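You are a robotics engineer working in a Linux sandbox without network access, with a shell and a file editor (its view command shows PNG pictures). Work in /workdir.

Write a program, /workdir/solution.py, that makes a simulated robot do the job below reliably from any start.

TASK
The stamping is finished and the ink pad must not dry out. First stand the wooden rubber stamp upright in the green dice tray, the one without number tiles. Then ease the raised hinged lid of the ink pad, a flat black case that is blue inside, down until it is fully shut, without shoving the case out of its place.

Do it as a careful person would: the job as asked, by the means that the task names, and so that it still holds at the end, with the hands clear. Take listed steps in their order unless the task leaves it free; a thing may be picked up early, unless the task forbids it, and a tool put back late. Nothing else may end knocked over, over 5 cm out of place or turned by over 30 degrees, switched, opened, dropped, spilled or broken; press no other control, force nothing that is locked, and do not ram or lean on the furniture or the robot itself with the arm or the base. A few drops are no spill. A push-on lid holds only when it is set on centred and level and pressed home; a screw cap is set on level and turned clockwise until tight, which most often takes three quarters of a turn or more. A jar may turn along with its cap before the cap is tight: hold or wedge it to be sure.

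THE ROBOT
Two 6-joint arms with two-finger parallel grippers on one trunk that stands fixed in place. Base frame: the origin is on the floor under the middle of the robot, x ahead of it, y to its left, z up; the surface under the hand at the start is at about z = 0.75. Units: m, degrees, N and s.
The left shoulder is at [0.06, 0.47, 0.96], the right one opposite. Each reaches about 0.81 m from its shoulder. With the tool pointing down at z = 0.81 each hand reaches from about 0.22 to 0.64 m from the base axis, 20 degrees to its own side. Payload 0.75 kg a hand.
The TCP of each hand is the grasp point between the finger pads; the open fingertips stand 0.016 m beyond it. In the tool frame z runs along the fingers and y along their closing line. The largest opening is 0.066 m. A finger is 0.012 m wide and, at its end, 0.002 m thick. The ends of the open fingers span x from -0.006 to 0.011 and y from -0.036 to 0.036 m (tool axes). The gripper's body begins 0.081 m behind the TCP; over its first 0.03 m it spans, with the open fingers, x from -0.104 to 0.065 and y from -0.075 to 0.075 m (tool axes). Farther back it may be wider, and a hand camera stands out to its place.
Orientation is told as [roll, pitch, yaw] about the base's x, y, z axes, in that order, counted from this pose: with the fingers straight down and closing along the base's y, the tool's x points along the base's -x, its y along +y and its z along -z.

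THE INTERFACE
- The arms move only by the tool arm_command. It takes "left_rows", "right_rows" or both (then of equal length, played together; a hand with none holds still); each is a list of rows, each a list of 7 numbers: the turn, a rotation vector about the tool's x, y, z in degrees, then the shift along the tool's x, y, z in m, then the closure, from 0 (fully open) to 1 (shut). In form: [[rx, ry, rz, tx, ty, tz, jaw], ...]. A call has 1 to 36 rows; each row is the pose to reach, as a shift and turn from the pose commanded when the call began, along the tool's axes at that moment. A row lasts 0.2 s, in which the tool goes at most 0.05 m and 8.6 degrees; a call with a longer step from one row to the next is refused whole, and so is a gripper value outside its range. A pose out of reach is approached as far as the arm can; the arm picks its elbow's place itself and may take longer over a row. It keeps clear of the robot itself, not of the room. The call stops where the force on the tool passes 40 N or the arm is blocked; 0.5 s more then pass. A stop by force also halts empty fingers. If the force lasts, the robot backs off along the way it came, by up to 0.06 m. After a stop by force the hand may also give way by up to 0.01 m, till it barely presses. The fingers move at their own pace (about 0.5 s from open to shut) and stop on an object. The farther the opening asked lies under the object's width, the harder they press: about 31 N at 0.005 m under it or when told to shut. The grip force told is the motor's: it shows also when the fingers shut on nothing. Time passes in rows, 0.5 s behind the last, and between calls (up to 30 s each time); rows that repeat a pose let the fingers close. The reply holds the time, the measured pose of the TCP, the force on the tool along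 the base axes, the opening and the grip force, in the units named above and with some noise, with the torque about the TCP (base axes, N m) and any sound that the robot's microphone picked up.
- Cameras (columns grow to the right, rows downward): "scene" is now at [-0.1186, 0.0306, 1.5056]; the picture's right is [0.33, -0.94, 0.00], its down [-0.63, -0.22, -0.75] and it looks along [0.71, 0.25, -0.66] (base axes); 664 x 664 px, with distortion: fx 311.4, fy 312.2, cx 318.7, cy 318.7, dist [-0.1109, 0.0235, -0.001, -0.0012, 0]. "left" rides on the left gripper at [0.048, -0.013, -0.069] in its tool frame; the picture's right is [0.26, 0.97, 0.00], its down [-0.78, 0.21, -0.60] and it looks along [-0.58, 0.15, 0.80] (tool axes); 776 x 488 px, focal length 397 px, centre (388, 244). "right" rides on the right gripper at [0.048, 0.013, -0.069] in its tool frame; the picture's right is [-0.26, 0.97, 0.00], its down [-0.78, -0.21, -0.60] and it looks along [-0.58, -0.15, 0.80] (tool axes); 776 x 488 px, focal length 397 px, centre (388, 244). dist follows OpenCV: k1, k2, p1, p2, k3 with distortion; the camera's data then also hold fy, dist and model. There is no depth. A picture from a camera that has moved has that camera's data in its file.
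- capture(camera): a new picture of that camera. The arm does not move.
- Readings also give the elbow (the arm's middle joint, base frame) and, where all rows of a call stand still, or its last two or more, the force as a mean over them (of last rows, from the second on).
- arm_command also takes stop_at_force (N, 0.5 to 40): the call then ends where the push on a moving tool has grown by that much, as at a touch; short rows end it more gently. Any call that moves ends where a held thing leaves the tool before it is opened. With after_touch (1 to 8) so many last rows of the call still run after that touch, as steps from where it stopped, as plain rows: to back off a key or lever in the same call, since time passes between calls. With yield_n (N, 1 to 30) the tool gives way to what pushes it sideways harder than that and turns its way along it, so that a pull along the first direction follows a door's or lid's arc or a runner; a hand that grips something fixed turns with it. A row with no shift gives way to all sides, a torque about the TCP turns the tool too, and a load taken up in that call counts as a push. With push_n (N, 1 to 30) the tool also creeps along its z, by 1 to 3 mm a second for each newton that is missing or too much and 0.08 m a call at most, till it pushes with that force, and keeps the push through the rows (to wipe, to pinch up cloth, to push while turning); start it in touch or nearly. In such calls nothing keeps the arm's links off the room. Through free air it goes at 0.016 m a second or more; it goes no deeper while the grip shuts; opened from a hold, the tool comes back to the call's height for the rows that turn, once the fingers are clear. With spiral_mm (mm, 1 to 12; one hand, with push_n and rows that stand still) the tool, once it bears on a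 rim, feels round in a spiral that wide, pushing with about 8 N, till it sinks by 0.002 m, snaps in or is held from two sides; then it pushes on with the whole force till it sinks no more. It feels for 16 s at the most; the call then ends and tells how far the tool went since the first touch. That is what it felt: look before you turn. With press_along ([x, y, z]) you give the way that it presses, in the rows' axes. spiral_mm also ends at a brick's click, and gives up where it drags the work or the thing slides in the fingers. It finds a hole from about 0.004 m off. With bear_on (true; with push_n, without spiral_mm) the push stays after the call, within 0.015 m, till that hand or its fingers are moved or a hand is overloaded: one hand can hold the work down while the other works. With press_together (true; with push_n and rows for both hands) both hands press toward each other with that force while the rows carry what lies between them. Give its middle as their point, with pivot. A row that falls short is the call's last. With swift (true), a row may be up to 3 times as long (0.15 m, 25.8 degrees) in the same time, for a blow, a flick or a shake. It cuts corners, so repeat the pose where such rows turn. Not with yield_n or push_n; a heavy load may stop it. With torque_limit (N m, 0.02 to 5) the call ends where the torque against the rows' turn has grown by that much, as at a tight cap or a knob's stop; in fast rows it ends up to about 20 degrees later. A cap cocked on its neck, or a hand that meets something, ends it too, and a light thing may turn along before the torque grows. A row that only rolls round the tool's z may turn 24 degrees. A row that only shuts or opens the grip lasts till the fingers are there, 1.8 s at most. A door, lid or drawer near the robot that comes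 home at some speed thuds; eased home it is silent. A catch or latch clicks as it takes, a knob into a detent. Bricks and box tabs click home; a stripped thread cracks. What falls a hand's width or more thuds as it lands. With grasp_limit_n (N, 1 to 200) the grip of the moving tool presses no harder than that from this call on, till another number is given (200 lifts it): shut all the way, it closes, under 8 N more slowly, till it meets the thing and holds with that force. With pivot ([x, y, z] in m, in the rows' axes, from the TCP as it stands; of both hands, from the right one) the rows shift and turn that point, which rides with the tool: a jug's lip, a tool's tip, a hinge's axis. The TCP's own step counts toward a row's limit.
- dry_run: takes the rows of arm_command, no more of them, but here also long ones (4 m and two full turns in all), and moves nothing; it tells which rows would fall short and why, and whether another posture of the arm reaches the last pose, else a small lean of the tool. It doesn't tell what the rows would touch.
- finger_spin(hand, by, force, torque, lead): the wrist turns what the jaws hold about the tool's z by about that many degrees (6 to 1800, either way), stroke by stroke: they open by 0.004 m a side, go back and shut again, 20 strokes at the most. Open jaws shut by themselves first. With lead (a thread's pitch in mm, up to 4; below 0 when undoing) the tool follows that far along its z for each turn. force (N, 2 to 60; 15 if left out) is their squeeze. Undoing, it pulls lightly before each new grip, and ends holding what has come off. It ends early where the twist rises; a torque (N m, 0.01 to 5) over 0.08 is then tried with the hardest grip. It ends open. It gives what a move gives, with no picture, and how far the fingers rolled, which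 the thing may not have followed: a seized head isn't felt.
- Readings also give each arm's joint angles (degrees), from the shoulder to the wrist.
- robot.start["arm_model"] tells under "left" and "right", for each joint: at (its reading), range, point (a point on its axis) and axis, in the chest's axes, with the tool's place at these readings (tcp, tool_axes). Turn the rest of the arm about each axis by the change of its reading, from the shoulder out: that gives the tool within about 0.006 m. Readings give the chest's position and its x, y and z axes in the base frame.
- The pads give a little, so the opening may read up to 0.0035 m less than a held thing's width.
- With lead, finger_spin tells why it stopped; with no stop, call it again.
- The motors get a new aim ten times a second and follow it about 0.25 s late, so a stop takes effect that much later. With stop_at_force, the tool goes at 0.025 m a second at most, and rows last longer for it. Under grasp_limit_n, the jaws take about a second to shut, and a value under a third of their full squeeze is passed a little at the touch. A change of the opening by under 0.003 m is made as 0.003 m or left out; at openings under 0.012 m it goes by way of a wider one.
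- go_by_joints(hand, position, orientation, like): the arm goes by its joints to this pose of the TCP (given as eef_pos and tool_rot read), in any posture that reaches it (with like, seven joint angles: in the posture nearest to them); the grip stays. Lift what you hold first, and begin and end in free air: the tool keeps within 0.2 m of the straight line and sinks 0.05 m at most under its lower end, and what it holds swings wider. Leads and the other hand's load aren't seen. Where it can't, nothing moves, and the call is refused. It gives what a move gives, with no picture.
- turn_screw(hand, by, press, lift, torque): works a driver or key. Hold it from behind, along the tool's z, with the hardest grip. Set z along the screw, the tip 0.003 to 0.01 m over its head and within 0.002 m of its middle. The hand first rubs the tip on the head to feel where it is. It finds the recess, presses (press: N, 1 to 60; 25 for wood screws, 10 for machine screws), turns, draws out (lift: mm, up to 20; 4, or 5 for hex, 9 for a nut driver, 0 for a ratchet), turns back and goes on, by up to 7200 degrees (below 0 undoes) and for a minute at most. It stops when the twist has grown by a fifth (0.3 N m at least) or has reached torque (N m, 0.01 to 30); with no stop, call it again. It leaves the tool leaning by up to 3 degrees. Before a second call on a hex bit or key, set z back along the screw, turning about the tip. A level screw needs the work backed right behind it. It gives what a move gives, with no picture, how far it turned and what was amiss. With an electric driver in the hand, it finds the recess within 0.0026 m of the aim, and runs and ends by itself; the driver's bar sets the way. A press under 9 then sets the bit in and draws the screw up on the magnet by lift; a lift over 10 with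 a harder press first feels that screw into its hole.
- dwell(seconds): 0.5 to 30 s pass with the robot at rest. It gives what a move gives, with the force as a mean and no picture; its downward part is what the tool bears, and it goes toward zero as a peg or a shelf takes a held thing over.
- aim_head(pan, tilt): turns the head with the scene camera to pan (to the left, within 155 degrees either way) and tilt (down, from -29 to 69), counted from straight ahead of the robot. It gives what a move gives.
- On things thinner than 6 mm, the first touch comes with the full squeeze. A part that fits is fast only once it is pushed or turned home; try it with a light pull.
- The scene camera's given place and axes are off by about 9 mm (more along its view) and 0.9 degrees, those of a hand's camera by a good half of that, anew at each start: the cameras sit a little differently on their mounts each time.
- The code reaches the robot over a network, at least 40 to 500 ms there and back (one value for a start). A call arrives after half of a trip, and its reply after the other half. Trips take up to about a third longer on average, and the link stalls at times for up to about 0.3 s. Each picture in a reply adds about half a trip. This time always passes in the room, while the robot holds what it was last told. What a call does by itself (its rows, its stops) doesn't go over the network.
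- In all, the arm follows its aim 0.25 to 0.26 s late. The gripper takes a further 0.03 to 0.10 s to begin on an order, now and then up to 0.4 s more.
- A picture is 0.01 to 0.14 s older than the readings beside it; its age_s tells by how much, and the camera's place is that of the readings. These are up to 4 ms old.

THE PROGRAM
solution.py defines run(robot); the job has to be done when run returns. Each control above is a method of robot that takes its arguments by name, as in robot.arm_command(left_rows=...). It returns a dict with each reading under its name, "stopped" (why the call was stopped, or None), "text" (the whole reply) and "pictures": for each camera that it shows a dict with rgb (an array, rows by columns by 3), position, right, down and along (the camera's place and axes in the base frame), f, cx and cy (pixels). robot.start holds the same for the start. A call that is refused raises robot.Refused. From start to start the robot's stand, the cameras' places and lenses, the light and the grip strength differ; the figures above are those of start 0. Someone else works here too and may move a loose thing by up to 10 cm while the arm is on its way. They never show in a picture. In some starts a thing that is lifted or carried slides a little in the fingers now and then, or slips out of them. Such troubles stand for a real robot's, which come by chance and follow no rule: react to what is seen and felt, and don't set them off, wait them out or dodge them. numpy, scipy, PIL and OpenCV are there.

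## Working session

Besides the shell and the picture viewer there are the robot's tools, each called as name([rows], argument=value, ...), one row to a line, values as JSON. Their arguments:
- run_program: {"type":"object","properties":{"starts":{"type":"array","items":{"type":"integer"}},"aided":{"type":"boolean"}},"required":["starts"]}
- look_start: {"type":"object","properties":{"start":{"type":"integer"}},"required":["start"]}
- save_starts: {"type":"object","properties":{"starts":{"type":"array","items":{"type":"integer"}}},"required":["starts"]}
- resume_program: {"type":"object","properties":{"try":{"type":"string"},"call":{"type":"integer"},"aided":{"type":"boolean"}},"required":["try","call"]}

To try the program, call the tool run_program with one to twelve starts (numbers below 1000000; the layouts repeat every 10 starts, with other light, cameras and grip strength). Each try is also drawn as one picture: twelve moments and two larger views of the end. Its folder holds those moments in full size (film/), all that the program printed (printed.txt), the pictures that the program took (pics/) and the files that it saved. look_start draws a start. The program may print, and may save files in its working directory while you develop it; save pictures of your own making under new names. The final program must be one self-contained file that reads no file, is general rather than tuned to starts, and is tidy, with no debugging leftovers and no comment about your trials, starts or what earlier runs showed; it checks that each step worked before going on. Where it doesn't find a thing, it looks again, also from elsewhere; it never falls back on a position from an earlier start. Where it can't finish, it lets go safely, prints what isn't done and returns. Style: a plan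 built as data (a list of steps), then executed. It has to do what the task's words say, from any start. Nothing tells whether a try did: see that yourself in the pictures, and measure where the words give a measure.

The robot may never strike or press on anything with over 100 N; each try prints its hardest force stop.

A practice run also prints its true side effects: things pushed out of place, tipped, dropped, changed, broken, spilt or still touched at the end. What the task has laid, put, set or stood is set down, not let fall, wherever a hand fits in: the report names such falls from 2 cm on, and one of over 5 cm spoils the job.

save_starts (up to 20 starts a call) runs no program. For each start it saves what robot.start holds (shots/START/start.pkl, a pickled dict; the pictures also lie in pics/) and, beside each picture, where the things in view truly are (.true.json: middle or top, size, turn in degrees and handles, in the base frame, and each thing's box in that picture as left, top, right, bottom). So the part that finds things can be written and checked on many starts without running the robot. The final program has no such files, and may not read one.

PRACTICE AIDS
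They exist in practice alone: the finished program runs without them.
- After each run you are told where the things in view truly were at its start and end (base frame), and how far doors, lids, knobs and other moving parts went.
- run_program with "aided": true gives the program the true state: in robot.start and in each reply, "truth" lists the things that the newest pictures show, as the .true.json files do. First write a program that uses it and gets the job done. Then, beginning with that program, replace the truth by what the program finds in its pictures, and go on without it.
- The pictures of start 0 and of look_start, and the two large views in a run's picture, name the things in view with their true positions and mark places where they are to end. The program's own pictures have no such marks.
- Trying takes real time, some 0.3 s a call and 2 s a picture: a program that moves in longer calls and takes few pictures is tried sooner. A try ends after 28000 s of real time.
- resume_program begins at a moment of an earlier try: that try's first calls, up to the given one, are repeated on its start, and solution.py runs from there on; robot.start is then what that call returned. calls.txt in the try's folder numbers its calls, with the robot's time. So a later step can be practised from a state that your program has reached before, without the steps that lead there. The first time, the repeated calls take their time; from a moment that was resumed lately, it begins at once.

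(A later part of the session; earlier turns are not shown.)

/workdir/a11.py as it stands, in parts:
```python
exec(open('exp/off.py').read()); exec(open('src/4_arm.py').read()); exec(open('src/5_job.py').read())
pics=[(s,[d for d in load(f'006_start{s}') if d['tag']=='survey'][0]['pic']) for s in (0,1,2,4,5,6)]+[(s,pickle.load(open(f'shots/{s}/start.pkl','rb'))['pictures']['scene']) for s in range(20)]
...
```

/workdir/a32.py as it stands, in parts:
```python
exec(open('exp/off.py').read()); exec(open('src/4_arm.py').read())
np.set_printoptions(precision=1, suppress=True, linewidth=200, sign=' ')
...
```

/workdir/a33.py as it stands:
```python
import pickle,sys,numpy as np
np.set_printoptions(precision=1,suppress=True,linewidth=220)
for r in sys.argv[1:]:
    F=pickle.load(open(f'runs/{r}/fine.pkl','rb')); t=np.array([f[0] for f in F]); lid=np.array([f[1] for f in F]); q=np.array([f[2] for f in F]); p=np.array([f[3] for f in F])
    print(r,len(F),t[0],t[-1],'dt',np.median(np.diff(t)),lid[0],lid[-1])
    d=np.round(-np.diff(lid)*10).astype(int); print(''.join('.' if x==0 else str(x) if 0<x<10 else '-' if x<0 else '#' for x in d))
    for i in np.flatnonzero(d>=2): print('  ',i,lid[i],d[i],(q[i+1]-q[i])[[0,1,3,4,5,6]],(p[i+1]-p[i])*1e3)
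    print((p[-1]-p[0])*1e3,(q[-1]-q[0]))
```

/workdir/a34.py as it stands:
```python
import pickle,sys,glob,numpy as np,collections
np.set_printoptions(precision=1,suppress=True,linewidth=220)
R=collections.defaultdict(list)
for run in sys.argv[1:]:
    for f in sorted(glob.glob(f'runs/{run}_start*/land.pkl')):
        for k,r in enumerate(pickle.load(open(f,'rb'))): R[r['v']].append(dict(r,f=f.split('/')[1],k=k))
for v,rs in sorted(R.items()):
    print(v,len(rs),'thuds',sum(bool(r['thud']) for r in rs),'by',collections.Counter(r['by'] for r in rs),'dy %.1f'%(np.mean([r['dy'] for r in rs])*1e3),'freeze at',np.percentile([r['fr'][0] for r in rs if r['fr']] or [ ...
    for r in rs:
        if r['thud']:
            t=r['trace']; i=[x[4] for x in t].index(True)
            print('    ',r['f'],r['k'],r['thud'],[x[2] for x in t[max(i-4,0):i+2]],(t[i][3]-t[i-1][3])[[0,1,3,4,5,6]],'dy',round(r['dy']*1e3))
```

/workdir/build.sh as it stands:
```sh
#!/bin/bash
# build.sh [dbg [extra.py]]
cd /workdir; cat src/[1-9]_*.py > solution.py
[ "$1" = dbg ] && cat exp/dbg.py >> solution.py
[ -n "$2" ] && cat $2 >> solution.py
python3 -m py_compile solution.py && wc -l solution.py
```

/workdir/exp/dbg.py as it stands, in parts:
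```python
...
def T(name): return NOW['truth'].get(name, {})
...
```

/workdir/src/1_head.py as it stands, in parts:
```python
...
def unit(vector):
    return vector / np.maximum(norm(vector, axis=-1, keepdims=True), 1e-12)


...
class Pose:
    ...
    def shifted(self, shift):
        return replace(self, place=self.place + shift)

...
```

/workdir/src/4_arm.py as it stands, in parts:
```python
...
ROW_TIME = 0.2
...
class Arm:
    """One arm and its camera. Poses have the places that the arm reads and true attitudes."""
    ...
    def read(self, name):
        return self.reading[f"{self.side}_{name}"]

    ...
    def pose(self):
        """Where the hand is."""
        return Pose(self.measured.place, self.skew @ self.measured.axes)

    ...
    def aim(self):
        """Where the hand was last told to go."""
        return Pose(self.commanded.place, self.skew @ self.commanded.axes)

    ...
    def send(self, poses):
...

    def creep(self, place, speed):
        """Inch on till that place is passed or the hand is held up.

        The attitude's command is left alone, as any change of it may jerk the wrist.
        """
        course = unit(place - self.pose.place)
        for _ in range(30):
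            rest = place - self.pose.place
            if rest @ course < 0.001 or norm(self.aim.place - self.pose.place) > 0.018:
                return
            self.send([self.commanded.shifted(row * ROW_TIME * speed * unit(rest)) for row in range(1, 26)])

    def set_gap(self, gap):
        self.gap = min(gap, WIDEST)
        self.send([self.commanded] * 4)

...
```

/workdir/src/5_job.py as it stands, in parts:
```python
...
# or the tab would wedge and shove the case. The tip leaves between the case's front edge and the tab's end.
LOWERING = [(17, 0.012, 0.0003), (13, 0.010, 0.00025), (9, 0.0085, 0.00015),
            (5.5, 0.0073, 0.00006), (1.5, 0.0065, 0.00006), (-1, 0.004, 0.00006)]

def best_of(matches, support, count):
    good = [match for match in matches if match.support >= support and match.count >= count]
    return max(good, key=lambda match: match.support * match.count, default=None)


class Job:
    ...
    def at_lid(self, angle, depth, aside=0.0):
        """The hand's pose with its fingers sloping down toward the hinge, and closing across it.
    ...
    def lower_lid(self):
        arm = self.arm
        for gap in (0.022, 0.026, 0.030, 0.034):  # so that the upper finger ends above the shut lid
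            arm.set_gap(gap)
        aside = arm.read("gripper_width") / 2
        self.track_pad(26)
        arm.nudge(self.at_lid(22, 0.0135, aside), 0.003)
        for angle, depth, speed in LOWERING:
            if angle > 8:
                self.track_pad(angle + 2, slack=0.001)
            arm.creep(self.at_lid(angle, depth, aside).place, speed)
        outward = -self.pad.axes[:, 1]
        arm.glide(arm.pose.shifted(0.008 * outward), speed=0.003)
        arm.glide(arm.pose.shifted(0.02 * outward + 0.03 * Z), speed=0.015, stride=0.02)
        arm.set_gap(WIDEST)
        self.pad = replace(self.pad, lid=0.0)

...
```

run_program(starts=[100,101,102,103], aided=true)

```text
start 100: the program ran to its end; ended at 762 s after 300 calls; force stops 0; side effects: none; picture: runs/034_start100/film.png
truly, at the start (base frame, m): rubber stamp middle [0.37, -0.04, 0.801], turned 0.0 degrees; dice tray top [0.4, 0.17, 0.756], turned -2.0 degrees; ink pad lid middle [0.37, 0.014, 0.792], turned to 111.3 degrees (shut 0.0, open 150.0); ink pad middle [0.37, -0.04, 0.756], turned 0.0 degrees; dice tray middle [0.4, 0.17, 0.769], turned 0.0 degrees; dice tower middle [0.38, -0.51, 0.865], turned -90.0 degrees; blue die middle [0.662, 0.158, 0.759], turned -86.0 degrees; blue die middle [0.661, 0.177, 0.759], turned -83.0 degrees
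truly, at the end (base frame, m): rubber stamp middle [0.362, 0.151, 0.795], turned 7.0 degrees; dice tray top [0.4, 0.17, 0.756], turned -2.0 degrees; ink pad lid middle [0.376, 0.004, 0.764], turned to -0.0 degrees (shut 0.0, open 150.0); ink pad middle [0.376, 0.004, 0.756], turned 5.0 degrees; dice tray middle [0.4, 0.17, 0.769], turned 0.0 degrees; blue die middle [0.662, 0.158, 0.759], turned -86.0 degrees; blue die middle [0.661, 0.177, 0.759], turned -83.0 degrees; card box right tab middle [0.724, -0.106, 0.76], turned to 80.0 degrees (shut 90.0, open 95.0); pen cap middle [0.651, 0.274, 0.756], turned 77.0 degrees; card box tongue middle [0.744, -0.086, 0.769], turned to -7.0 degrees (shut 0.0, open 95.0); card box flap middle [0.743, -0.085, 0.758], turned to 37.0 degrees (shut 0.0, open 90.0)
truly, parts that move: ink pad lid turns from 0 (shut) to 150 (open) degrees: 111.3 at the start, -0 to 111.3 on the way, -0 at the end; card box right tab turns from 90 (shut) to 95 (open) degrees: 80 at the start, 80 to 80 on the way, 80 at the end; card box tongue turns from 0 (shut) to 95 (open) degrees: -7 at the start, -7 to -7 on the way, -7 at the end; card box flap turns from 0 (shut) to 90 (open) degrees: 37 at the start, 37 to 37 on the way, 37 at the end; folded card leaf turns from -50 (shut) to 120 (open) degrees: 0.6 at the start, 0.6 to 0.6 on the way, 0.6 at the end
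# MOVED ease the lid down ink pad [0.371, -0.029, 0.756] [0.371, -0.024, 0.756] 2.0
# MOVED ease the lid down ink pad [0.372, -0.008, 0.756] [0.372, -0.003, 0.756] 4.0
D A B*
The stamp stands in the tray and the ink pad is shut.

start 101: the program ran to its end; ended at 730 s after 284 calls; force stops 0; side effects: none; picture: runs/034_start101/film.png
truly, at the start (base frame, m): rubber stamp middle [0.32, -0.09, 0.801], turned 0.0 degrees; dice tray top [0.35, 0.12, 0.756], turned -2.0 degrees; ink pad lid middle [0.32, -0.036, 0.792], turned to 111.3 degrees (shut 0.0, open 150.0); dice tray middle [0.35, 0.12, 0.769], turned 0.0 degrees; ink pad middle [0.32, -0.09, 0.756], turned 0.0 degrees; blue die middle [0.612, 0.108, 0.759], turned -86.0 degrees; blue die middle [0.611, 0.127, 0.759], turned -83.0 degrees; pen cap middle [0.601, 0.224, 0.756], turned 77.0 degrees; folded card leaf middle [0.601, 0.253, 0.764], turned to 0.6 degrees (shut -50.0, open 120.0); card box right tab middle [0.674, -0.156, 0.76], turned to 80.0 degrees (shut 90.0, open 95.0); folded card middle [0.608, 0.251, 0.75], turned -104.0 degrees; card box tongue middle [0.694, -0.136, 0.769], turned to -7.0 degrees (shut 0.0, open 95.0); black sketch pen middle [0.609, 0.281, 0.755], turned 77.0 degrees; card box flap middle [0.693, -0.135, 0.758], turned to 37.0 degrees (shut 0.0, open 90.0); dice tower middle [0.33, -0.56, 0.865], turned -90.0 degrees; playing card middle [0.707, 0.116, 0.771], turned -83.0 degrees
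truly, at the end (base frame, m): rubber stamp middle [0.377, 0.134, 0.795], turned 7.0 degrees; dice tray top [0.35, 0.12, 0.756], turned -2.0 degrees; ink pad lid middle [0.325, -0.055, 0.764], turned to -0.0 degrees (shut 0.0, open 150.0); ink pad middle [0.325, -0.054, 0.756], turned 5.0 degrees; dice tray middle [0.35, 0.12, 0.769], turned 0.0 degrees; blue die middle [0.612, 0.108, 0.759], turned -86.0 degrees; blue die middle [0.611, 0.127, 0.759], turned -83.0 degrees; pen cap middle [0.601, 0.224, 0.756], turned 77.0 degrees; card box right tab middle [0.674, -0.156, 0.76], turned to 80.0 degrees (shut 90.0, open 95.0); folded card leaf middle [0.601, 0.253, 0.764], turned to 0.6 degrees (shut -50.0, open 120.0); card box tongue middle [0.694, -0.136, 0.769], turned to -7.0 degrees (shut 0.0, open 95.0); card box flap middle [0.693, -0.135, 0.758], turned to 37.0 degrees (shut 0.0, open 90.0); folded card middle [0.608, 0.251, 0.75], turned -104.0 degrees
truly, parts that move: ink pad lid turns from 0 (shut) to 150 (open) degrees: 111.3 at the start, -0 to 111.3 on the way, -0 at the end; folded card leaf turns from -50 (shut) to 120 (open) degrees: 0.6 at the start, 0.6 to 0.6 on the way, 0.6 at the end; card box right tab turns from 90 (shut) to 95 (open) degrees: 80 at the start, 80 to 80 on the way, 80 at the end; card box tongue turns from 0 (shut) to 95 (open) degrees: -7 at the start, -7 to -7 on the way, -7 at the end; card box flap turns from 0 (shut) to 90 (open) degrees: 37 at the start, 37 to 37 on the way, 37 at the end
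# MOVED ease the lid down ink pad [0.321, -0.081, 0.756] [0.322, -0.076, 0.756] 2.0
B D A
The stamp stands in the tray and the ink pad is shut.

start 102: the program ran to its end; ended at 892 s after 324 calls; force stops 0; side effects: none; picture: runs/034_start102/film.png
truly, at the start (base frame, m): rubber stamp middle [0.37, -0.14, 0.801], turned 0.0 degrees; dice tray top [0.4, 0.07, 0.756], turned -2.0 degrees; ink pad lid middle [0.37, -0.086, 0.792], turned to 111.3 degrees (shut 0.0, open 150.0); dice tray middle [0.4, 0.07, 0.769], turned 0.0 degrees; ink pad middle [0.37, -0.14, 0.756], turned 0.0 degrees; dice tower middle [0.38, -0.61, 0.865], turned -90.0 degrees; blue die middle [0.661, 0.077, 0.759], turned -83.0 degrees; blue die middle [0.662, 0.058, 0.759], turned -86.0 degrees; pen cap middle [0.65, 0.174, 0.756], turned 77.0 degrees; folded card leaf middle [0.651, 0.203, 0.764], turned to 0.6 degrees (shut -50.0, open 120.0); folded card middle [0.658, 0.201, 0.75], turned -104.0 degrees; black sketch pen middle [0.659, 0.231, 0.755], turned 77.0 degrees
truly, at the end (base frame, m): rubber stamp middle [0.42, 0.087, 0.795], turned 9.0 degrees; dice tray top [0.4, 0.07, 0.756], turned -2.0 degrees; ink pad lid middle [0.374, -0.092, 0.764], turned to -0.0 degrees (shut 0.0, open 150.0); ink pad middle [0.374, -0.092, 0.756], turned 4.0 degrees; dice tray middle [0.4, 0.07, 0.769], turned 0.0 degrees; blue die middle [0.662, 0.058, 0.759], turned -86.0 degrees; blue die middle [0.661, 0.077, 0.759], turned -83.0 degrees; pen cap middle [0.65, 0.174, 0.756], turned 77.0 degrees; card box right tab middle [0.724, -0.206, 0.76], turned to 80.0 degrees (shut 90.0, open 95.0); folded card leaf middle [0.651, 0.203, 0.764], turned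 to 0.6 degrees (shut -50.0, open 120.0); card box tongue middle [0.744, -0.186, 0.769], turned to -7.0 degrees (shut 0.0, open 95.0); card box flap middle [0.743, -0.185, 0.758], turned to 37.0 degrees (shut 0.0, open 90.0); folded card middle [0.658, 0.201, 0.75], turned -104.0 degrees; playing card middle [0.757, 0.066, 0.771], turned -83.0 degrees; playing card middle [0.756, 0.066, 0.77], turned -83.0 degrees; playing card middle [0.757, 0.066, 0.771], turned -83.0 degrees
truly, parts that move: ink pad lid turns from 0 (shut) to 150 (open) degrees: 111.3 at the start, -0 to 111.3 on the way, -0 at the end; folded card leaf turns from -50 (shut) to 120 (open) degrees: 0.6 at the start, 0.6 to 0.6 on the way, 0.6 at the end; card box right tab turns from 90 (shut) to 95 (open) degrees: 80 at the start, 80 to 80 on the way, 80 at the end; card box tongue turns from 0 (shut) to 95 (open) degrees: -7 at the start, -7 to -7 on the way, -7 at the end; card box flap turns from 0 (shut) to 90 (open) degrees: 37 at the start, 37 to 37 on the way, 37 at the end
# MOVED ease the lid down ink pad [0.37, -0.138, 0.756] [0.371, -0.134, 0.756] 1.0
# MOVED ease the lid down ink pad [0.374, -0.099, 0.756] [0.374, -0.095, 0.756] 3.0
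A B D A
The stamp stands in the tray and the ink pad is shut.

start 103: the program ran to its end; ended at 732 s after 279 calls; force stops 0; side effects: none; picture: runs/034_start103/film.png
truly, at the start (base frame, m): rubber stamp middle [0.37, -0.09, 0.801], turned 0.0 degrees; dice tray top [0.4, 0.12, 0.756], turned -2.0 degrees; ink pad lid middle [0.37, -0.036, 0.792], turned to 111.3 degrees (shut 0.0, open 150.0); dice tray middle [0.4, 0.12, 0.769], turned 0.0 degrees; ink pad middle [0.37, -0.09, 0.756], turned 0.0 degrees; dice tower middle [0.38, -0.56, 0.865], turned -90.0 degrees; blue die middle [0.662, 0.108, 0.759], turned -86.0 degrees; blue die middle [0.661, 0.127, 0.759], turned -83.0 degrees; pen cap middle [0.651, 0.224, 0.756], turned 77.0 degrees; folded card leaf middle [0.651, 0.253, 0.764], turned to 0.6 degrees (shut -50.0, open 120.0); folded card middle [0.658, 0.251, 0.75], turned -104.0 degrees; black sketch pen middle [0.659, 0.281, 0.755], turned 77.0 degrees
truly, at the end (base frame, m): rubber stamp middle [0.407, 0.126, 0.795], turned 9.0 degrees; dice tray top [0.4, 0.12, 0.756], turned -2.0 degrees; ink pad lid middle [0.376, -0.051, 0.764], turned to -0.0 degrees (shut 0.0, open 150.0); ink pad middle [0.376, -0.051, 0.756], turned 3.0 degrees; dice tray middle [0.4, 0.12, 0.769], turned 0.0 degrees; blue die middle [0.662, 0.108, 0.759], turned -86.0 degrees; blue die middle [0.661, 0.127, 0.759], turned -83.0 degrees; pen cap middle [0.651, 0.224, 0.756], turned 77.0 degrees; card box right tab middle [0.724, -0.156, 0.76], turned to 80.0 degrees (shut 90.0, open 95.0); folded card leaf middle [0.651, 0.253, 0.764], turned to 0.6 degrees (shut -50.0, open 120.0)
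truly, parts that move: ink pad lid turns from 0 (shut) to 150 (open) degrees: 111.3 at the start, -0 to 111.3 on the way, -0 at the end; folded card leaf turns from -50 (shut) to 120 (open) degrees: 0.6 at the start, 0.6 to 0.6 on the way, 0.6 at the end; card box right tab turns from 90 (shut) to 95 (open) degrees: 80 at the start, 80 to 80 on the way, 80 at the end; card box tongue turns from 0 (shut) to 95 (open) degrees: -7 at the start, -7 to -7 on the way, -7 at the end; card box flap turns from 0 (shut) to 90 (open) degrees: 37 at the start, 37 to 37 on the way, 37 at the end
# MOVED ease the lid down ink pad [0.372, -0.081, 0.756] [0.372, -0.076, 0.756] 1.0
# MOVED ease the lid down ink pad [0.374, -0.061, 0.756] [0.375, -0.056, 0.756] 2.0
A B D
The stamp stands in the tray and the ink pad is shut.
```

```bash
cd /workdir && python3 a34.py 034
```

```text
A 5 thuds 0 by Counter({'a': 5}) dy 2.2 freeze at [0. 0. 0. 0. 0.]
B 4 thuds 1 by Counter({'d': 4}) dy 2.2 freeze at [0.1 0.7 3.  4.5 4.9]
     034_start100 2 ('d', 4.7) [4.9, 4.8, 4.8, 4.7, -0.0] [ 0.   0.7  0.1 -0.2  0.  -0.1] dy 3
D 4 thuds 0 by Counter({'a': 4}) dy 2.3 freeze at [0. 0. 0. 0. 0.]
```

```bash
cd /workdir; rm -rf src_v2; cp -r src src_v2; python3 - <<'E'
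p='src/4_arm.py'; s=open(p).read()
old=s[s.index('    def creep('):s.index('    def set_gap(')]
new='''    def creep_down(self, place, speed):
        """Inch toward that place till its height is reached or the hand is held up.

        The attitude's command is left alone, as any change of it may jerk the wrist.
        """
        for _ in range(30):
            rest = place - self.pose.place
            if rest[2] > -0.001 or norm(self.aim.place - self.pose.place) > 0.018:
                return
            self.send([self.commanded.shifted(row * ROW_TIME * speed * unit(rest)) for row in range(1, 26)])

    def settle(self):
        """Let the soft joints catch up with their command, which they do without any jerk."""
        for _ in range(4):
            self.reading = self.robot.dwell(seconds=30)

'''
s=s.replace(old,new); open(p,'w').write(s)
p='src/5_job.py'; s=open(p).read()
old=s[s.index('LOWERING = ['):s.index('def best_of')]
s=s.replace(old,'''LOWERING = [(17, 0.012, 0.0003), (13, 0.0105, 0.00025), (9, 0.0092, 0.0002), (5.5, 0.0085, 0.00015)]


''')
s=s.replace('''            arm.creep(self.at_lid(angle, depth, aside).place, speed)
''','''            arm.creep_down(self.at_lid(angle, depth, aside).place, speed)
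        arm.settle()  # this takes the lid down its last few degrees
        arm.creep_down(self.at_lid(-1, 0.004, aside).place, 0.00008)
''')
open(p,'w').write(s)
E
cat > exp/e21.py <<'E'

def settle(self):
    t0 = self.reading['clock']; FINE.append((t0, T('ink pad lid')['now'], self.read('joint angles'), self.read('eef_pos'), T('ink pad')['centre']))
    while self.reading['clock'] - t0 < 121:
        self.reading = self.robot.dwell(seconds=1 if T('ink pad lid')['now'] > .05 else min(30, max(.5, 121 - self.reading['clock'] + t0)))
        FINE.append((self.reading['clock'], T('ink pad lid')['now'], self.read('joint angles'), self.read('eef_pos'), T('ink pad')['centre']))
    pickle.dump(FINE, open('fine.pkl', 'wb'))
FINE = []
Arm.settle = settle
E
./build.sh dbg exp/e21.py
```

```text
1088 solution.py
```

run_program(starts=[60,61,62,63,65,66,67,68], aided=true)

```text
start 60: the program ran to its end; ended at 462 s after 273 calls; force stops 0; side effects: none; picture: runs/035_start60/film.png
truly, at the start (base frame, m): rubber stamp middle [0.37, -0.04, 0.801], turned 0.0 degrees; dice tray top [0.4, 0.17, 0.756], turned -2.0 degrees; ink pad lid middle [0.37, 0.014, 0.792], turned to 111.3 degrees (shut 0.0, open 150.0); dice tray middle [0.4, 0.17, 0.769], turned 0.0 degrees; ink pad middle [0.37, -0.04, 0.756], turned 0.0 degrees; blue die middle [0.661, 0.177, 0.759], turned -83.0 degrees; blue die middle [0.662, 0.158, 0.759], turned -86.0 degrees; pen cap middle [0.651, 0.274, 0.756], turned 77.0 degrees; folded card leaf middle [0.651, 0.303, 0.764], turned to 0.6 degrees (shut -50.0, open 120.0); folded card middle [0.658, 0.301, 0.75], turned -104.0 degrees; black sketch pen middle [0.659, 0.331, 0.755], turned 77.0 degrees; playing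 card middle [0.757, 0.166, 0.771], turned -83.0 degrees; playing card middle [0.756, 0.166, 0.77], turned -83.0 degrees; playing card middle [0.756, 0.166, 0.769], turned -83.0 degrees; playing card middle [0.756, 0.166, 0.769], turned -83.0 degrees; playing card middle [0.756, 0.166, 0.766], turned -83.0 degrees
truly, at the end (base frame, m): rubber stamp middle [0.351, 0.15, 0.795], turned 6.0 degrees; dice tray top [0.4, 0.17, 0.756], turned -2.0 degrees; ink pad lid middle [0.37, -0.039, 0.764], turned to -0.0 degrees (shut 0.0, open 150.0); ink pad middle [0.37, -0.038, 0.756], turned 1.0 degrees; dice tray middle [0.4, 0.17, 0.769], turned 0.0 degrees; blue die middle [0.662, 0.158, 0.759], turned -86.0 degrees; blue die middle [0.661, 0.177, 0.759], turned -83.0 degrees; card box right tab middle [0.724, -0.106, 0.76], turned to 80.0 degrees (shut 90.0, open 95.0); card box tongue middle [0.744, -0.086, 0.769], turned to -7.0 degrees (shut 0.0, open 95.0); card box flap middle [0.743, -0.085, 0.758], turned to 37.0 degrees (shut 0.0, open 90.0)
truly, parts that move: ink pad lid turns from 0 (shut) to 150 (open) degrees: 111.3 at the start, 0 to 111.3 on the way, -0 at the end; folded card leaf turns from -50 (shut) to 120 (open) degrees: 0.6 at the start, 0.6 to 0.6 on the way, 0.6 at the end; card box right tab turns from 90 (shut) to 95 (open) degrees: 80 at the start, 80 to 80 on the way, 80 at the end; card box tongue turns from 0 (shut) to 95 (open) degrees: -7 at the start, -7 to -7 on the way, -7 at the end; card box flap turns from 0 (shut) to 90 (open) degrees: 37 at the start, 37 to 37 on the way, 37 at the end
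The stamp stands in the tray and the ink pad is shut.

start 61: the program ran to its end; ended at 507 s after 277 calls; force stops 0; side effects: none; picture: runs/035_start61/film.png
truly, at the start (base frame, m): rubber stamp middle [0.32, -0.09, 0.801], turned 0.0 degrees; dice tray top [0.35, 0.12, 0.756], turned -2.0 degrees; ink pad lid middle [0.32, -0.036, 0.792], turned to 111.3 degrees (shut 0.0, open 150.0); dice tray middle [0.35, 0.12, 0.769], turned 0.0 degrees; ink pad middle [0.32, -0.09, 0.756], turned 0.0 degrees; dice tower middle [0.33, -0.56, 0.865], turned -90.0 degrees; blue die middle [0.611, 0.127, 0.759], turned -82.0 degrees; blue die middle [0.612, 0.108, 0.759], turned -85.0 degrees; pen cap middle [0.6, 0.224, 0.756], turned 77.0 degrees; card box right tab middle [0.674, -0.156, 0.76], turned to 80.0 degrees (shut 90.0, open 95.0); folded card leaf middle [0.601, 0.253, 0.764], turned to 0.6 degrees (shut -50.0, open 120.0); folded card middle [0.608, 0.251, 0.75], turned -104.0 degrees; card box tongue middle [0.694, -0.136, 0.769], turned to -7.0 degrees (shut 0.0, open 95.0); card box flap middle [0.693, -0.135, 0.758], turned to 37.0 degrees (shut 0.0, open 90.0); black sketch pen middle [0.609, 0.281, 0.755], turned 77.0 degrees; card box middle [0.724, -0.177, 0.76], turned -144.0 degrees
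truly, at the end (base frame, m): rubber stamp middle [0.376, 0.136, 0.795], turned 8.0 degrees; dice tray top [0.35, 0.12, 0.756], turned -2.0 degrees; ink pad lid middle [0.32, -0.09, 0.764], turned to -0.0 degrees (shut 0.0, open 150.0); ink pad middle [0.32, -0.089, 0.756], turned 0.0 degrees; dice tray middle [0.35, 0.12, 0.769], turned 0.0 degrees; blue die middle [0.612, 0.108, 0.759], turned -85.0 degrees; blue die middle [0.611, 0.127, 0.759], turned -82.0 degrees; card box right tab middle [0.674, -0.156, 0.76], turned to 80.0 degrees (shut 90.0, open 95.0); card box tongue middle [0.694, -0.136, 0.769], turned to -7.0 degrees (shut 0.0, open 95.0); card box flap middle [0.693, -0.135, 0.758], turned to 37.0 degrees (shut 0.0, open 90.0)
truly, parts that move: ink pad lid turns from 0 (shut) to 150 (open) degrees: 111.3 at the start, -0 to 111.3 on the way, -0 at the end; card box right tab turns from 90 (shut) to 95 (open) degrees: 80 at the start, 80 to 80 on the way, 80 at the end; folded card leaf turns from -50 (shut) to 120 (open) degrees: 0.6 at the start, 0.6 to 0.6 on the way, 0.6 at the end; card box tongue turns from 0 (shut) to 95 (open) degrees: -7 at the start, -7 to -7 on the way, -7 at the end; card box flap turns from 0 (shut) to 90 (open) degrees: 37 at the start, 37 to 37 on the way, 37 at the end
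The stamp stands in the tray and the ink pad is shut.

start 62: the program ran to its end; ended at 539 s after 272 calls; force stops 0; side effects: none; picture: runs/035_start62/film.png
truly, at the start (base frame, m): rubber stamp middle [0.37, -0.14, 0.801], turned 0.0 degrees; dice tray top [0.4, 0.07, 0.756], turned -2.0 degrees; ink pad lid middle [0.37, -0.086, 0.792], turned to 111.3 degrees (shut 0.0, open 150.0); dice tray middle [0.4, 0.07, 0.769], turned 0.0 degrees; ink pad middle [0.37, -0.14, 0.756], turned 0.0 degrees; blue die middle [0.662, 0.058, 0.759], turned -86.0 degrees; blue die middle [0.661, 0.077, 0.759], turned -83.0 degrees; pen cap middle [0.65, 0.174, 0.756], turned 77.0 degrees; folded card leaf middle [0.651, 0.203, 0.764], turned to 0.6 degrees (shut -50.0, open 120.0); dice tower middle [0.38, -0.61, 0.865], turned -90.0 degrees; folded card middle [0.658, 0.201, 0.75], turned -104.0 degrees; black sketch pen middle [0.659, 0.231, 0.755], turned 77.0 degrees; card box right tab middle [0.724, -0.206, 0.76], turned to 80.0 degrees (shut 90.0, open 95.0); card box tongue middle [0.744, -0.186, 0.769], turned to -7.0 degrees (shut 0.0, open 95.0); playing card middle [0.757, 0.066, 0.771], turned -83.0 degrees; playing card middle [0.756, 0.066, 0.77], turned -83.0 degrees
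truly, at the end (base frame, m): rubber stamp middle [0.424, 0.09, 0.795], turned 9.0 degrees; dice tray top [0.4, 0.07, 0.756], turned -2.0 degrees; ink pad lid middle [0.37, -0.139, 0.764], turned to -0.0 degrees (shut 0.0, open 150.0); ink pad middle [0.37, -0.139, 0.756], turned 0.0 degrees; dice tray middle [0.4, 0.07, 0.769], turned 0.0 degrees; blue die middle [0.662, 0.058, 0.759], turned -86.0 degrees; blue die middle [0.661, 0.077, 0.759], turned -83.0 degrees; card box right tab middle [0.724, -0.206, 0.76], turned to 80.0 degrees (shut 90.0, open 95.0); card box tongue middle [0.744, -0.186, 0.769], turned to -7.0 degrees (shut 0.0, open 95.0); card box flap middle [0.743, -0.185, 0.758], turned to 37.0 degrees (shut 0.0, open 90.0)
truly, parts that move: ink pad lid turns from 0 (shut) to 150 (open) degrees: 111.3 at the start, 0 to 111.3 on the way, -0 at the end; folded card leaf turns from -50 (shut) to 120 (open) degrees: 0.6 at the start, 0.6 to 0.6 on the way, 0.6 at the end; card box right tab turns from 90 (shut) to 95 (open) degrees: 80 at the start, 80 to 80 on the way, 80 at the end; card box tongue turns from 0 (shut) to 95 (open) degrees: -7 at the start, -7 to -7 on the way, -7 at the end; card box flap turns from 0 (shut) to 90 (open) degrees: 37 at the start, 37 to 37 on the way, 37 at the end
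The stamp stands in the tray and the ink pad is shut.

start 63: the program ran to its end; ended at 456 s after 276 calls; force stops 0; side effects: none; picture: runs/035_start63/film.png
truly, at the start (base frame, m): rubber stamp middle [0.37, -0.09, 0.801], turned 0.0 degrees; dice tray top [0.4, 0.12, 0.756], turned -2.0 degrees; ink pad lid middle [0.37, -0.036, 0.792], turned to 111.3 degrees (shut 0.0, open 150.0); dice tray middle [0.4, 0.12, 0.769], turned 0.0 degrees; ink pad middle [0.37, -0.09, 0.756], turned 0.0 degrees; blue die middle [0.661, 0.127, 0.759], turned -83.0 degrees; blue die middle [0.662, 0.108, 0.759], turned -86.0 degrees; pen cap middle [0.651, 0.224, 0.756], turned 77.0 degrees; folded card leaf middle [0.651, 0.253, 0.764], turned to 0.6 degrees (shut -50.0, open 120.0); black sketch pen middle [0.659, 0.281, 0.755], turned 77.0 degrees
truly, at the end (base frame, m): rubber stamp middle [0.413, 0.126, 0.795], turned 9.0 degrees; dice tray top [0.4, 0.12, 0.756], turned -2.0 degrees; ink pad lid middle [0.37, -0.09, 0.764], turned to -0.0 degrees (shut 0.0, open 150.0); ink pad middle [0.37, -0.089, 0.756], turned 0.0 degrees; dice tray middle [0.4, 0.12, 0.769], turned 0.0 degrees; blue die middle [0.662, 0.108, 0.759], turned -86.0 degrees; blue die middle [0.661, 0.127, 0.759], turned -83.0 degrees; card box right tab middle [0.724, -0.156, 0.76], turned to 80.0 degrees (shut 90.0, open 95.0); card box tongue middle [0.744, -0.136, 0.769], turned to -7.0 degrees (shut 0.0, open 95.0); card box flap middle [0.743, -0.135, 0.758], turned to 37.0 degrees (shut 0.0, open 90.0)
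truly, parts that move: ink pad lid turns from 0 (shut) to 150 (open) degrees: 111.3 at the start, 0 to 111.4 on the way, -0 at the end; folded card leaf turns from -50 (shut) to 120 (open) degrees: 0.6 at the start, 0.6 to 0.6 on the way, 0.6 at the end; card box right tab turns from 90 (shut) to 95 (open) degrees: 80 at the start, 80 to 80 on the way, 80 at the end; card box tongue turns from 0 (shut) to 95 (open) degrees: -7 at the start, -7 to -7 on the way, -7 at the end; card box flap turns from 0 (shut) to 90 (open) degrees: 37 at the start, 37 to 37 on the way, 37 at the end
The stamp stands in the tray and the ink pad is shut.

start 65: the program ran to its end; ended at 468 s after 338 calls; force stops 0; side effects: none; picture: runs/035_start65/film.png
truly, at the start (base frame, m): rubber stamp middle [0.32, -0.09, 0.801], turned 0.0 degrees; dice tray top [0.35, 0.12, 0.756], turned -2.0 degrees; ink pad lid middle [0.32, -0.036, 0.792], turned to 111.3 degrees (shut 0.0, open 150.0); dice tray middle [0.35, 0.12, 0.769], turned 0.0 degrees; ink pad middle [0.32, -0.09, 0.756], turned 0.0 degrees; dice tower middle [0.33, -0.56, 0.865], turned -90.0 degrees; blue die middle [0.611, 0.127, 0.759], turned -83.0 degrees; blue die middle [0.612, 0.108, 0.759], turned -86.0 degrees; pen cap middle [0.601, 0.224, 0.756], turned 77.0 degrees; folded card leaf middle [0.601, 0.253, 0.764], turned to 0.6 degrees (shut -50.0, open 120.0); folded card middle [0.608, 0.251, 0.75], turned -104.0 degrees; card box right tab middle [0.674, -0.156, 0.76], turned to 80.0 degrees (shut 90.0, open 95.0); black sketch pen middle [0.609, 0.281, 0.755], turned 77.0 degrees; card box tongue middle [0.694, -0.136, 0.769], turned to -7.0 degrees (shut 0.0, open 95.0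); card box flap middle [0.693, -0.135, 0.758], turned to 37.0 degrees (shut 0.0, open 90.0)
truly, at the end (base frame, m): rubber stamp middle [0.378, 0.131, 0.795], turned 9.0 degrees; dice tray top [0.35, 0.12, 0.756], turned -2.0 degrees; ink pad lid middle [0.322, -0.091, 0.764], turned to -0.0 degrees (shut 0.0, open 150.0); ink pad middle [0.322, -0.091, 0.756], turned 0.0 degrees; dice tray middle [0.35, 0.12, 0.769], turned 0.0 degrees; blue die middle [0.612, 0.108, 0.759], turned -86.0 degrees; blue die middle [0.611, 0.127, 0.759], turned -83.0 degrees; card box right tab middle [0.674, -0.156, 0.76], turned to 80.0 degrees (shut 90.0, open 95.0); card box tongue middle [0.694, -0.136, 0.769], turned to -7.0 degrees (shut 0.0, open 95.0); card box flap middle [0.693, -0.135, 0.758], turned to 37.0 degrees (shut 0.0, open 90.0)
truly, parts that move: ink pad lid turns from 0 (shut) to 150 (open) degrees: 111.3 at the start, -0 to 111.3 on the way, -0 at the end; folded card leaf turns from -50 (shut) to 120 (open) degrees: 0.6 at the start, 0.6 to 0.6 on the way, 0.6 at the end; card box right tab turns from 90 (shut) to 95 (open) degrees: 80 at the start, 80 to 80 on the way, 80 at the end; card box tongue turns from 0 (shut) to 95 (open) degrees: -7 at the start, -7 to -7 on the way, -7 at the end; card box flap turns from 0 (shut) to 90 (open) degrees: 37 at the start, 37 to 37 on the way, 37 at the end
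The stamp stands in the tray and the ink pad is shut.

start 66: the program ran to its end; ended at 442 s after 254 calls; force stops 0; side effects: none; picture: runs/035_start66/film.png
truly, at the start (base frame, m): rubber stamp middle [0.37, -0.14, 0.801], turned 0.0 degrees; dice tray top [0.4, 0.07, 0.756], turned -2.0 degrees; ink pad lid middle [0.37, -0.086, 0.792], turned to 111.3 degrees (shut 0.0, open 150.0); dice tray middle [0.4, 0.07, 0.769], turned 0.0 degrees; ink pad middle [0.37, -0.14, 0.756], turned 0.0 degrees; dice tower middle [0.38, -0.61, 0.865], turned -90.0 degrees; card box right tab middle [0.724, -0.206, 0.76], turned to 80.0 degrees (shut 90.0, open 95.0); card box tongue middle [0.744, -0.186, 0.769], turned to -7.0 degrees (shut 0.0, open 95.0); card box flap middle [0.743, -0.185, 0.758], turned to 37.0 degrees (shut 0.0, open 90.0); blue die middle [0.661, 0.077, 0.759], turned -83.0 degrees; blue die middle [0.662, 0.058, 0.759], turned -86.0 degrees; pen cap middle [0.65, 0.174, 0.756], turned 77.0 degrees; folded card leaf middle [0.651, 0.203, 0.764], turned to 0.6 degrees (shut -50.0, open 120.0); card box middle [0.774, -0.227, 0.76], turned -144.0 degrees; coin middle [0.435, -0.722, 0.751], turned -10.0 degrees
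truly, at the end (base frame, m): rubber stamp middle [0.44, 0.087, 0.795], turned 12.0 degrees; dice tray top [0.4, 0.07, 0.756], turned -2.0 degrees; ink pad lid middle [0.37, -0.139, 0.764], turned to -0.0 degrees (shut 0.0, open 150.0); ink pad middle [0.37, -0.139, 0.756], turned 1.0 degrees; dice tray middle [0.4, 0.07, 0.769], turned 0.0 degrees; blue die middle [0.662, 0.058, 0.759], turned -86.0 degrees; blue die middle [0.661, 0.077, 0.759], turned -83.0 degrees; card box right tab middle [0.724, -0.206, 0.76], turned to 80.0 degrees (shut 90.0, open 95.0)
truly, parts that move: ink pad lid turns from 0 (shut) to 150 (open) degrees: 111.3 at the start, 0 to 111.4 on the way, -0 at the end; card box right tab turns from 90 (shut) to 95 (open) degrees: 80 at the start, 80 to 80 on the way, 80 at the end; card box tongue turns from 0 (shut) to 95 (open) degrees: -7 at the start, -7 to -7 on the way, -7 at the end; card box flap turns from 0 (shut) to 90 (open) degrees: 37 at the start, 37 to 37 on the way, 37 at the end; folded card leaf turns from -50 (shut) to 120 (open) degrees: 0.6 at the start, 0.6 to 0.6 on the way, 0.6 at the end
The stamp stands in the tray and the ink pad is shut.

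start 67: the program ran to its end; ended at 472 s after 274 calls; force stops 0; side effects: none; picture: runs/035_start67/film.png
truly, at the start (base frame, m): rubber stamp middle [0.37, -0.09, 0.801], turned 0.0 degrees; dice tray top [0.4, 0.12, 0.756], turned -2.0 degrees; ink pad lid middle [0.37, -0.036, 0.792], turned to 111.3 degrees (shut 0.0, open 150.0); dice tray middle [0.4, 0.12, 0.769], turned 0.0 degrees; ink pad middle [0.37, -0.09, 0.756], turned 0.0 degrees; dice tower middle [0.38, -0.56, 0.865], turned -90.0 degrees; blue die middle [0.661, 0.127, 0.759], turned -82.0 degrees; blue die middle [0.662, 0.108, 0.759], turned -85.0 degrees; card box right tab middle [0.724, -0.156, 0.76], turned to 80.0 degrees (shut 90.0, open 95.0); pen cap middle [0.65, 0.224, 0.756], turned 77.0 degrees; folded card leaf middle [0.651, 0.253, 0.764], turned to 0.6 degrees (shut -50.0, open 120.0); card box tongue middle [0.744, -0.136, 0.769], turned to -7.0 degrees (shut 0.0, open 95.0); card box flap middle [0.743, -0.135, 0.758], turned to 37.0 degrees (shut 0.0, open 90.0); black sketch pen middle [0.659, 0.281, 0.755], turned 77.0 degrees; card box middle [0.774, -0.177, 0.76], turned -144.0 degrees
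truly, at the end (base frame, m): rubber stamp middle [0.417, 0.12, 0.795], turned 9.0 degrees; dice tray top [0.4, 0.12, 0.756], turned -2.0 degrees; ink pad lid middle [0.371, -0.088, 0.764], turned to -0.0 degrees (shut 0.0, open 150.0); ink pad middle [0.371, -0.088, 0.756], turned 1.0 degrees; dice tray middle [0.4, 0.12, 0.769], turned 0.0 degrees; blue die middle [0.662, 0.108, 0.759], turned -85.0 degrees; blue die middle [0.661, 0.127, 0.759], turned -82.0 degrees; card box right tab middle [0.724, -0.156, 0.76], turned to 80.0 degrees (shut 90.0, open 95.0); card box tongue middle [0.744, -0.136, 0.769], turned to -7.0 degrees (shut 0.0, open 95.0); card box flap middle [0.743, -0.135, 0.758], turned to 37.0 degrees (shut 0.0, open 90.0)
truly, parts that move: ink pad lid turns from 0 (shut) to 150 (open) degrees: 111.3 at the start, -0 to 111.4 on the way, -0 at the end; card box right tab turns from 90 (shut) to 95 (open) degrees: 80 at the start, 80 to 80 on the way, 80 at the end; folded card leaf turns from -50 (shut) to 120 (open) degrees: 0.6 at the start, 0.6 to 0.6 on the way, 0.6 at the end; card box tongue turns from 0 (shut) to 95 (open) degrees: -7 at the start, -7 to -7 on the way, -7 at the end; card box flap turns from 0 (shut) to 90 (open) degrees: 37 at the start, 37 to 37 on the way, 37 at the end
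The stamp stands in the tray and the ink pad is shut.

start 68: the program ran to its end; ended at 488 s after 330 calls; force stops 0; side effects: none; picture: runs/035_start68/film.png
truly, at the start (base frame, m): rubber stamp middle [0.37, -0.04, 0.801], turned 0.0 degrees; dice tray top [0.4, 0.17, 0.756], turned -2.0 degrees; ink pad lid middle [0.37, 0.014, 0.792], turned to 111.3 degrees (shut 0.0, open 150.0); ink pad middle [0.37, -0.04, 0.756], turned 0.0 degrees; dice tray middle [0.4, 0.17, 0.769], turned 0.0 degrees; dice tower middle [0.38, -0.51, 0.865], turned -90.0 degrees; card box right tab middle [0.724, -0.106, 0.76], turned to 80.0 degrees (shut 90.0, open 95.0); card box tongue middle [0.744, -0.086, 0.769], turned to -7.0 degrees (shut 0.0, open 95.0); card box flap middle [0.743, -0.085, 0.758], turned to 37.0 degrees (shut 0.0, open 90.0); blue die middle [0.662, 0.158, 0.759], turned -86.0 degrees; blue die middle [0.661, 0.177, 0.759], turned -83.0 degrees; card box middle [0.774, -0.127, 0.76], turned -144.0 degrees; pen cap middle [0.651, 0.274, 0.756], turned 77.0 degrees
truly, at the end (base frame, m): rubber stamp middle [0.376, 0.154, 0.795], turned 7.0 degrees; dice tray top [0.4, 0.17, 0.756], turned -2.0 degrees; ink pad lid middle [0.371, -0.039, 0.764], turned to -0.0 degrees (shut 0.0, open 150.0); ink pad middle [0.371, -0.038, 0.756], turned 1.0 degrees; dice tray middle [0.4, 0.17, 0.769], turned 0.0 degrees; blue die middle [0.662, 0.158, 0.759], turned -86.0 degrees; blue die middle [0.661, 0.177, 0.759], turned -83.0 degrees; card box right tab middle [0.724, -0.106, 0.76], turned to 80.0 degrees (shut 90.0, open 95.0); card box tongue middle [0.744, -0.086, 0.769], turned to -7.0 degrees (shut 0.0, open 95.0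); card box flap middle [0.743, -0.085, 0.758], turned to 37.0 degrees (shut 0.0, open 90.0)
truly, parts that move: ink pad lid turns from 0 (shut) to 150 (open) degrees: 111.3 at the start, -0 to 111.3 on the way, -0 at the end; card box right tab turns from 90 (shut) to 95 (open) degrees: 80 at the start, 80 to 80 on the way, 80 at the end; card box tongue turns from 0 (shut) to 95 (open) degrees: -7 at the start, -7 to -7 on the way, -7 at the end; card box flap turns from 0 (shut) to 90 (open) degrees: 37 at the start, 37 to 37 on the way, 37 at the end; folded card leaf turns from -50 (shut) to 120 (open) degrees: 0.6 at the start, 0.6 to 0.6 on the way, 0.6 at the end
The stamp stands in the tray and the ink pad is shut.
```

```bash
cd /workdir && python3 a33.py $(ls runs | grep ^035_)
```

```text
035_start60 24 296.9 418.6 dt 1.6000000000000227 3.5 -0.0
43332222121121111111...
   0 3.5 4 [0. 0. 0. 0. 0. 0.] [-0.1 -0.2 -0.3]
   1 3.1 3 [0. 0. 0. 0. 0. 0.] [-0.1 -0.1 -0.2]
   2 2.8 3 [0.  0.  0.1 0.  0.  0. ] [-0.2 -0.1  0. ]
   3 2.5 3 [0. 0. 0. 0. 0. 0.] [-0.1 -0.1 -0.2]
   4 2.2 2 [ 0.   0.1  0.   0.  -0.1  0. ] [-0.1 -0.1 -0.2]
   5 2.0 2 [0. 0. 0. 0. 0. 0.] [ 0.   0.1 -0.3]
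   6 1.8 2 [0. 0. 0. 0. 0. 0.] [-0.1 -0.1 -0.2]
   7 1.6 2 [0. 0. 0. 0. 0. 0.] [ 0.   0.  -0.1]
   9 1.3 2 [0. 0. 0. 0. 0. 0.] [ 0.1 -0.2 -0.1]
   12 0.9 2 [0. 0. 0. 0. 0. 0.] [ 0.   0.  -0.1]
[-1.8 -1.4 -4.6] [ 0.1  0.5  0.   0.1  0.1 -0.1 -0.1]
035_start61 22 321.0 442.7 dt 1.8000000000000114 2.4 -0.0
212121212112111111...
   0 2.4 2 [0. 0. 0. 0. 0. 0.] [ 0.   0.  -0.1]
   2 2.1 2 [0. 0. 0. 0. 0. 0.] [ 0.   0.  -0.1]
   4 1.8 2 [0. 0. 0. 0. 0. 0.] [ 0.  -0.1 -0.1]
   6 1.5 2 [0. 0. 0. 0. 0. 0.] [ 0.  -0.1 -0.2]
   8 1.2 2 [0.  0.1 0.  0.1 0.  0. ] [ 0.   0.2 -0.1]
   11 0.8 2 [0. 0. 0. 0. 0. 0.] [ 0.  -0.1 -0.1]
[-0.7 -1.5 -4.2] [ 0.   0.5  0.   0.   0.2 -0.1 -0.1]
035_start62 27 383.2 505.2 dt 2.0 3.7 -0.0
33323122212121111111111...
   0 3.7 3 [ 0.   0.   0.   0.  -0.1  0. ] [-0.1 -0.1 -0.3]
   1 3.4 3 [0.  0.1 0.  0.1 0.  0. ] [ 0.  -0.1 -0.2]
   2 3.1 3 [0. 0. 0. 0. 0. 0.] [ 0.  -0.1 -0.2]
   3 2.8 2 [0. 0. 0. 0. 0. 0.] [ 0.  -0.1 -0.2]
   4 2.6 3 [0. 0. 0. 0. 0. 0.] [ 0.  -0.1 -0.2]
   6 2.2 2 [-0.1  0.1  0.   0.   0.   0. ] [ 0.  -0.1 -0.1]
   7 2.0 2 [0. 0. 0. 0. 0. 0.] [-0.1 -0.1 -0.2]
   8 1.8 2 [ 0.   0.   0.   0.  -0.1  0. ] [ 0.   0.  -0.1]
   10 1.5 2 [0. 0. 0. 0. 0. 0.] [-0.1  0.  -0.3]
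   12 1.2 2 [0. 0. 0. 0. 0. 0.] [-0.1 -0.1 -0.1]
[-1.1 -1.6 -4.6] [-0.1  0.6  0.   0.   0.2 -0.2 -0.1]
035_start63 27 309.1 430.7 dt 1.6000000000000227 3.2 -0.0
22221221212111211111111...
   0 3.2 2 [0. 0. 0. 0. 0. 0.] [ 0.  -0.1 -0.2]
   1 3.0 2 [0.  0.1 0.  0.  0.  0. ] [ 0.  -0.1 -0.2]
   2 2.8 2 [0. 0. 0. 0. 0. 0.] [-0.1  0.1 -0.4]
   3 2.6 2 [ 0.   0.   0.   0.   0.  -0.1] [ 0.  -0.1 -0.2]
   5 2.3 2 [0.  0.1 0.  0.  0.  0. ] [ 0.  -0.1 -0.2]
   6 2.1 2 [0. 0. 0. 0. 0. 0.] [ 0.   0.  -0.1]
   8 1.8 2 [0.  0.  0.  0.1 0.  0. ] [ 0.  -0.1 -0.2]
   10 1.5 2 [0.  0.1 0.  0.  0.  0. ] [ 0.   0.  -0.1]
   14 1.0 2 [0. 0. 0. 0. 0. 0.] [-0.1 -0.1 -0.1]
[-0.7 -0.9 -5. ] [ 0.   0.6  0.   0.   0.1 -0.2 -0.1]
035_start65 79 322.9 443.9 dt 1.5 5.7 5.7
..............................................................................
[ 0.  -0.6  0.1] [ 0.  -0.1  0.   0.1  0.1 -0.2 -0.1]
035_start66 13 295.3 416.9 dt 1.6000000000000227 1.2 -0.0
12111132....
   1 1.1 2 [ 0.   0.   0.   0.  -0.1  0. ] [-0.1  0.  -0.1]
   6 0.5 3 [0. 0. 0. 0. 0. 0.] [-0.2 -0.1 -0.2]
   7 0.2 2 [0.1 0.  0.  0.  0.  0. ] [ 0.  -0.3 -0.3]
[-1.6 -1.  -4.8] [ 0.1  0.6  0.   0.1  0.1 -0.2  0. ]
035_start67 25 323.8 445.4 dt 1.6000000000000227 3.3 -0.0
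212122222221221121111...
   0 3.3 2 [0.  0.1 0.  0.  0.  0. ] [ 0.   0.  -0.2]
   2 3.0 2 [ 0.   0.   0.   0.1 -0.1  0. ] [ 0.   0.  -0.1]
   4 2.7 2 [0.  0.1 0.  0.  0.  0. ] [ 0.   0.  -0.2]
   5 2.5 2 [0. 0. 0. 0. 0. 0.] [ 0.   0.  -0.1]
   6 2.3 2 [ 0.   0.   0.1  0.   0.  -0.1] [ 0.  -0.1 -0.2]
   7 2.1 2 [0. 0. 0. 0. 0. 0.] [ 0.   0.1 -0.2]
   8 1.9 2 [0. 0. 0. 0. 0. 0.] [ 0.  -0.1 -0.2]
   9 1.7 2 [0.  0.1 0.  0.  0.  0. ] [ 0.   0.  -0.1]
   10 1.5 2 [0. 0. 0. 0. 0. 0.] [ 0.  -0.1 -0.2]
   12 1.2 2 [0. 0. 0. 0. 0. 0.] [-0.1  0.  -0.2]
   13 1.0 2 [0. 0. 0. 0. 0. 0.] [ 0.  -0.1 -0.1]
   16 0.6 2 [0.  0.1 0.  0.  0.  0. ] [ 0.  -0.1 -0.1]
[-0.4 -1.4 -5.3] [-0.1  0.7  0.   0.2  0.9 -0.4 -0.9]
035_start68 75 321.8 444.1 dt 1.6999999999999886 5.0 0.4
211......................1.......................2333232222121121111111111
   0 5.0 2 [0.  0.  0.  0.1 0.  0. ] [-0.1 -0.2 -0.3]
   49 4.5 2 [0. 0. 0. 0. 0. 0.] [-0.1 -0.2 -0.2]
   50 4.3 3 [0. 0. 0. 0. 0. 0.] [-0.2 -0.1 -0.6]
   51 4.0 3 [0.  0.  0.1 0.  0.  0. ] [-0.1 -0.2 -0.2]
   52 3.7 3 [0. 0. 0. 0. 0. 0.] [-0.1 -0.1 -0.2]
   53 3.4 2 [0.  0.1 0.  0.  0.  0. ] [ 0.1  0.  -0.2]
   54 3.2 3 [ 0.   0.   0.  -0.1  0.  -0.1] [-0.1 -0.1 -0.2]
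   55 2.9 2 [0. 0. 0. 0. 0. 0.] [-0.1 -0.1 -0.2]
   56 2.7 2 [0. 0. 0. 0. 0. 0.] [ 0.   0.  -0.1]
   57 2.5 2 [0. 0. 0. 0. 0. 0.] [-0.2 -0.3 -0.1]
   58 2.3 2 [0. 0. 0. 0. 0. 0.] [ 0.  -0.1 -0.1]
   60 2.0 2 [0.  0.1 0.  0.  0.  0. ] [ 0.  -0.1 -0.1]
   63 1.6 2 [0. 0. 0. 0. 0. 0.] [ 0.   0.  -0.1]
[-0.5 -1.4 -3.9] [ 0.   0.4  0.   0.1  0.2 -0.2 -0.1]
```

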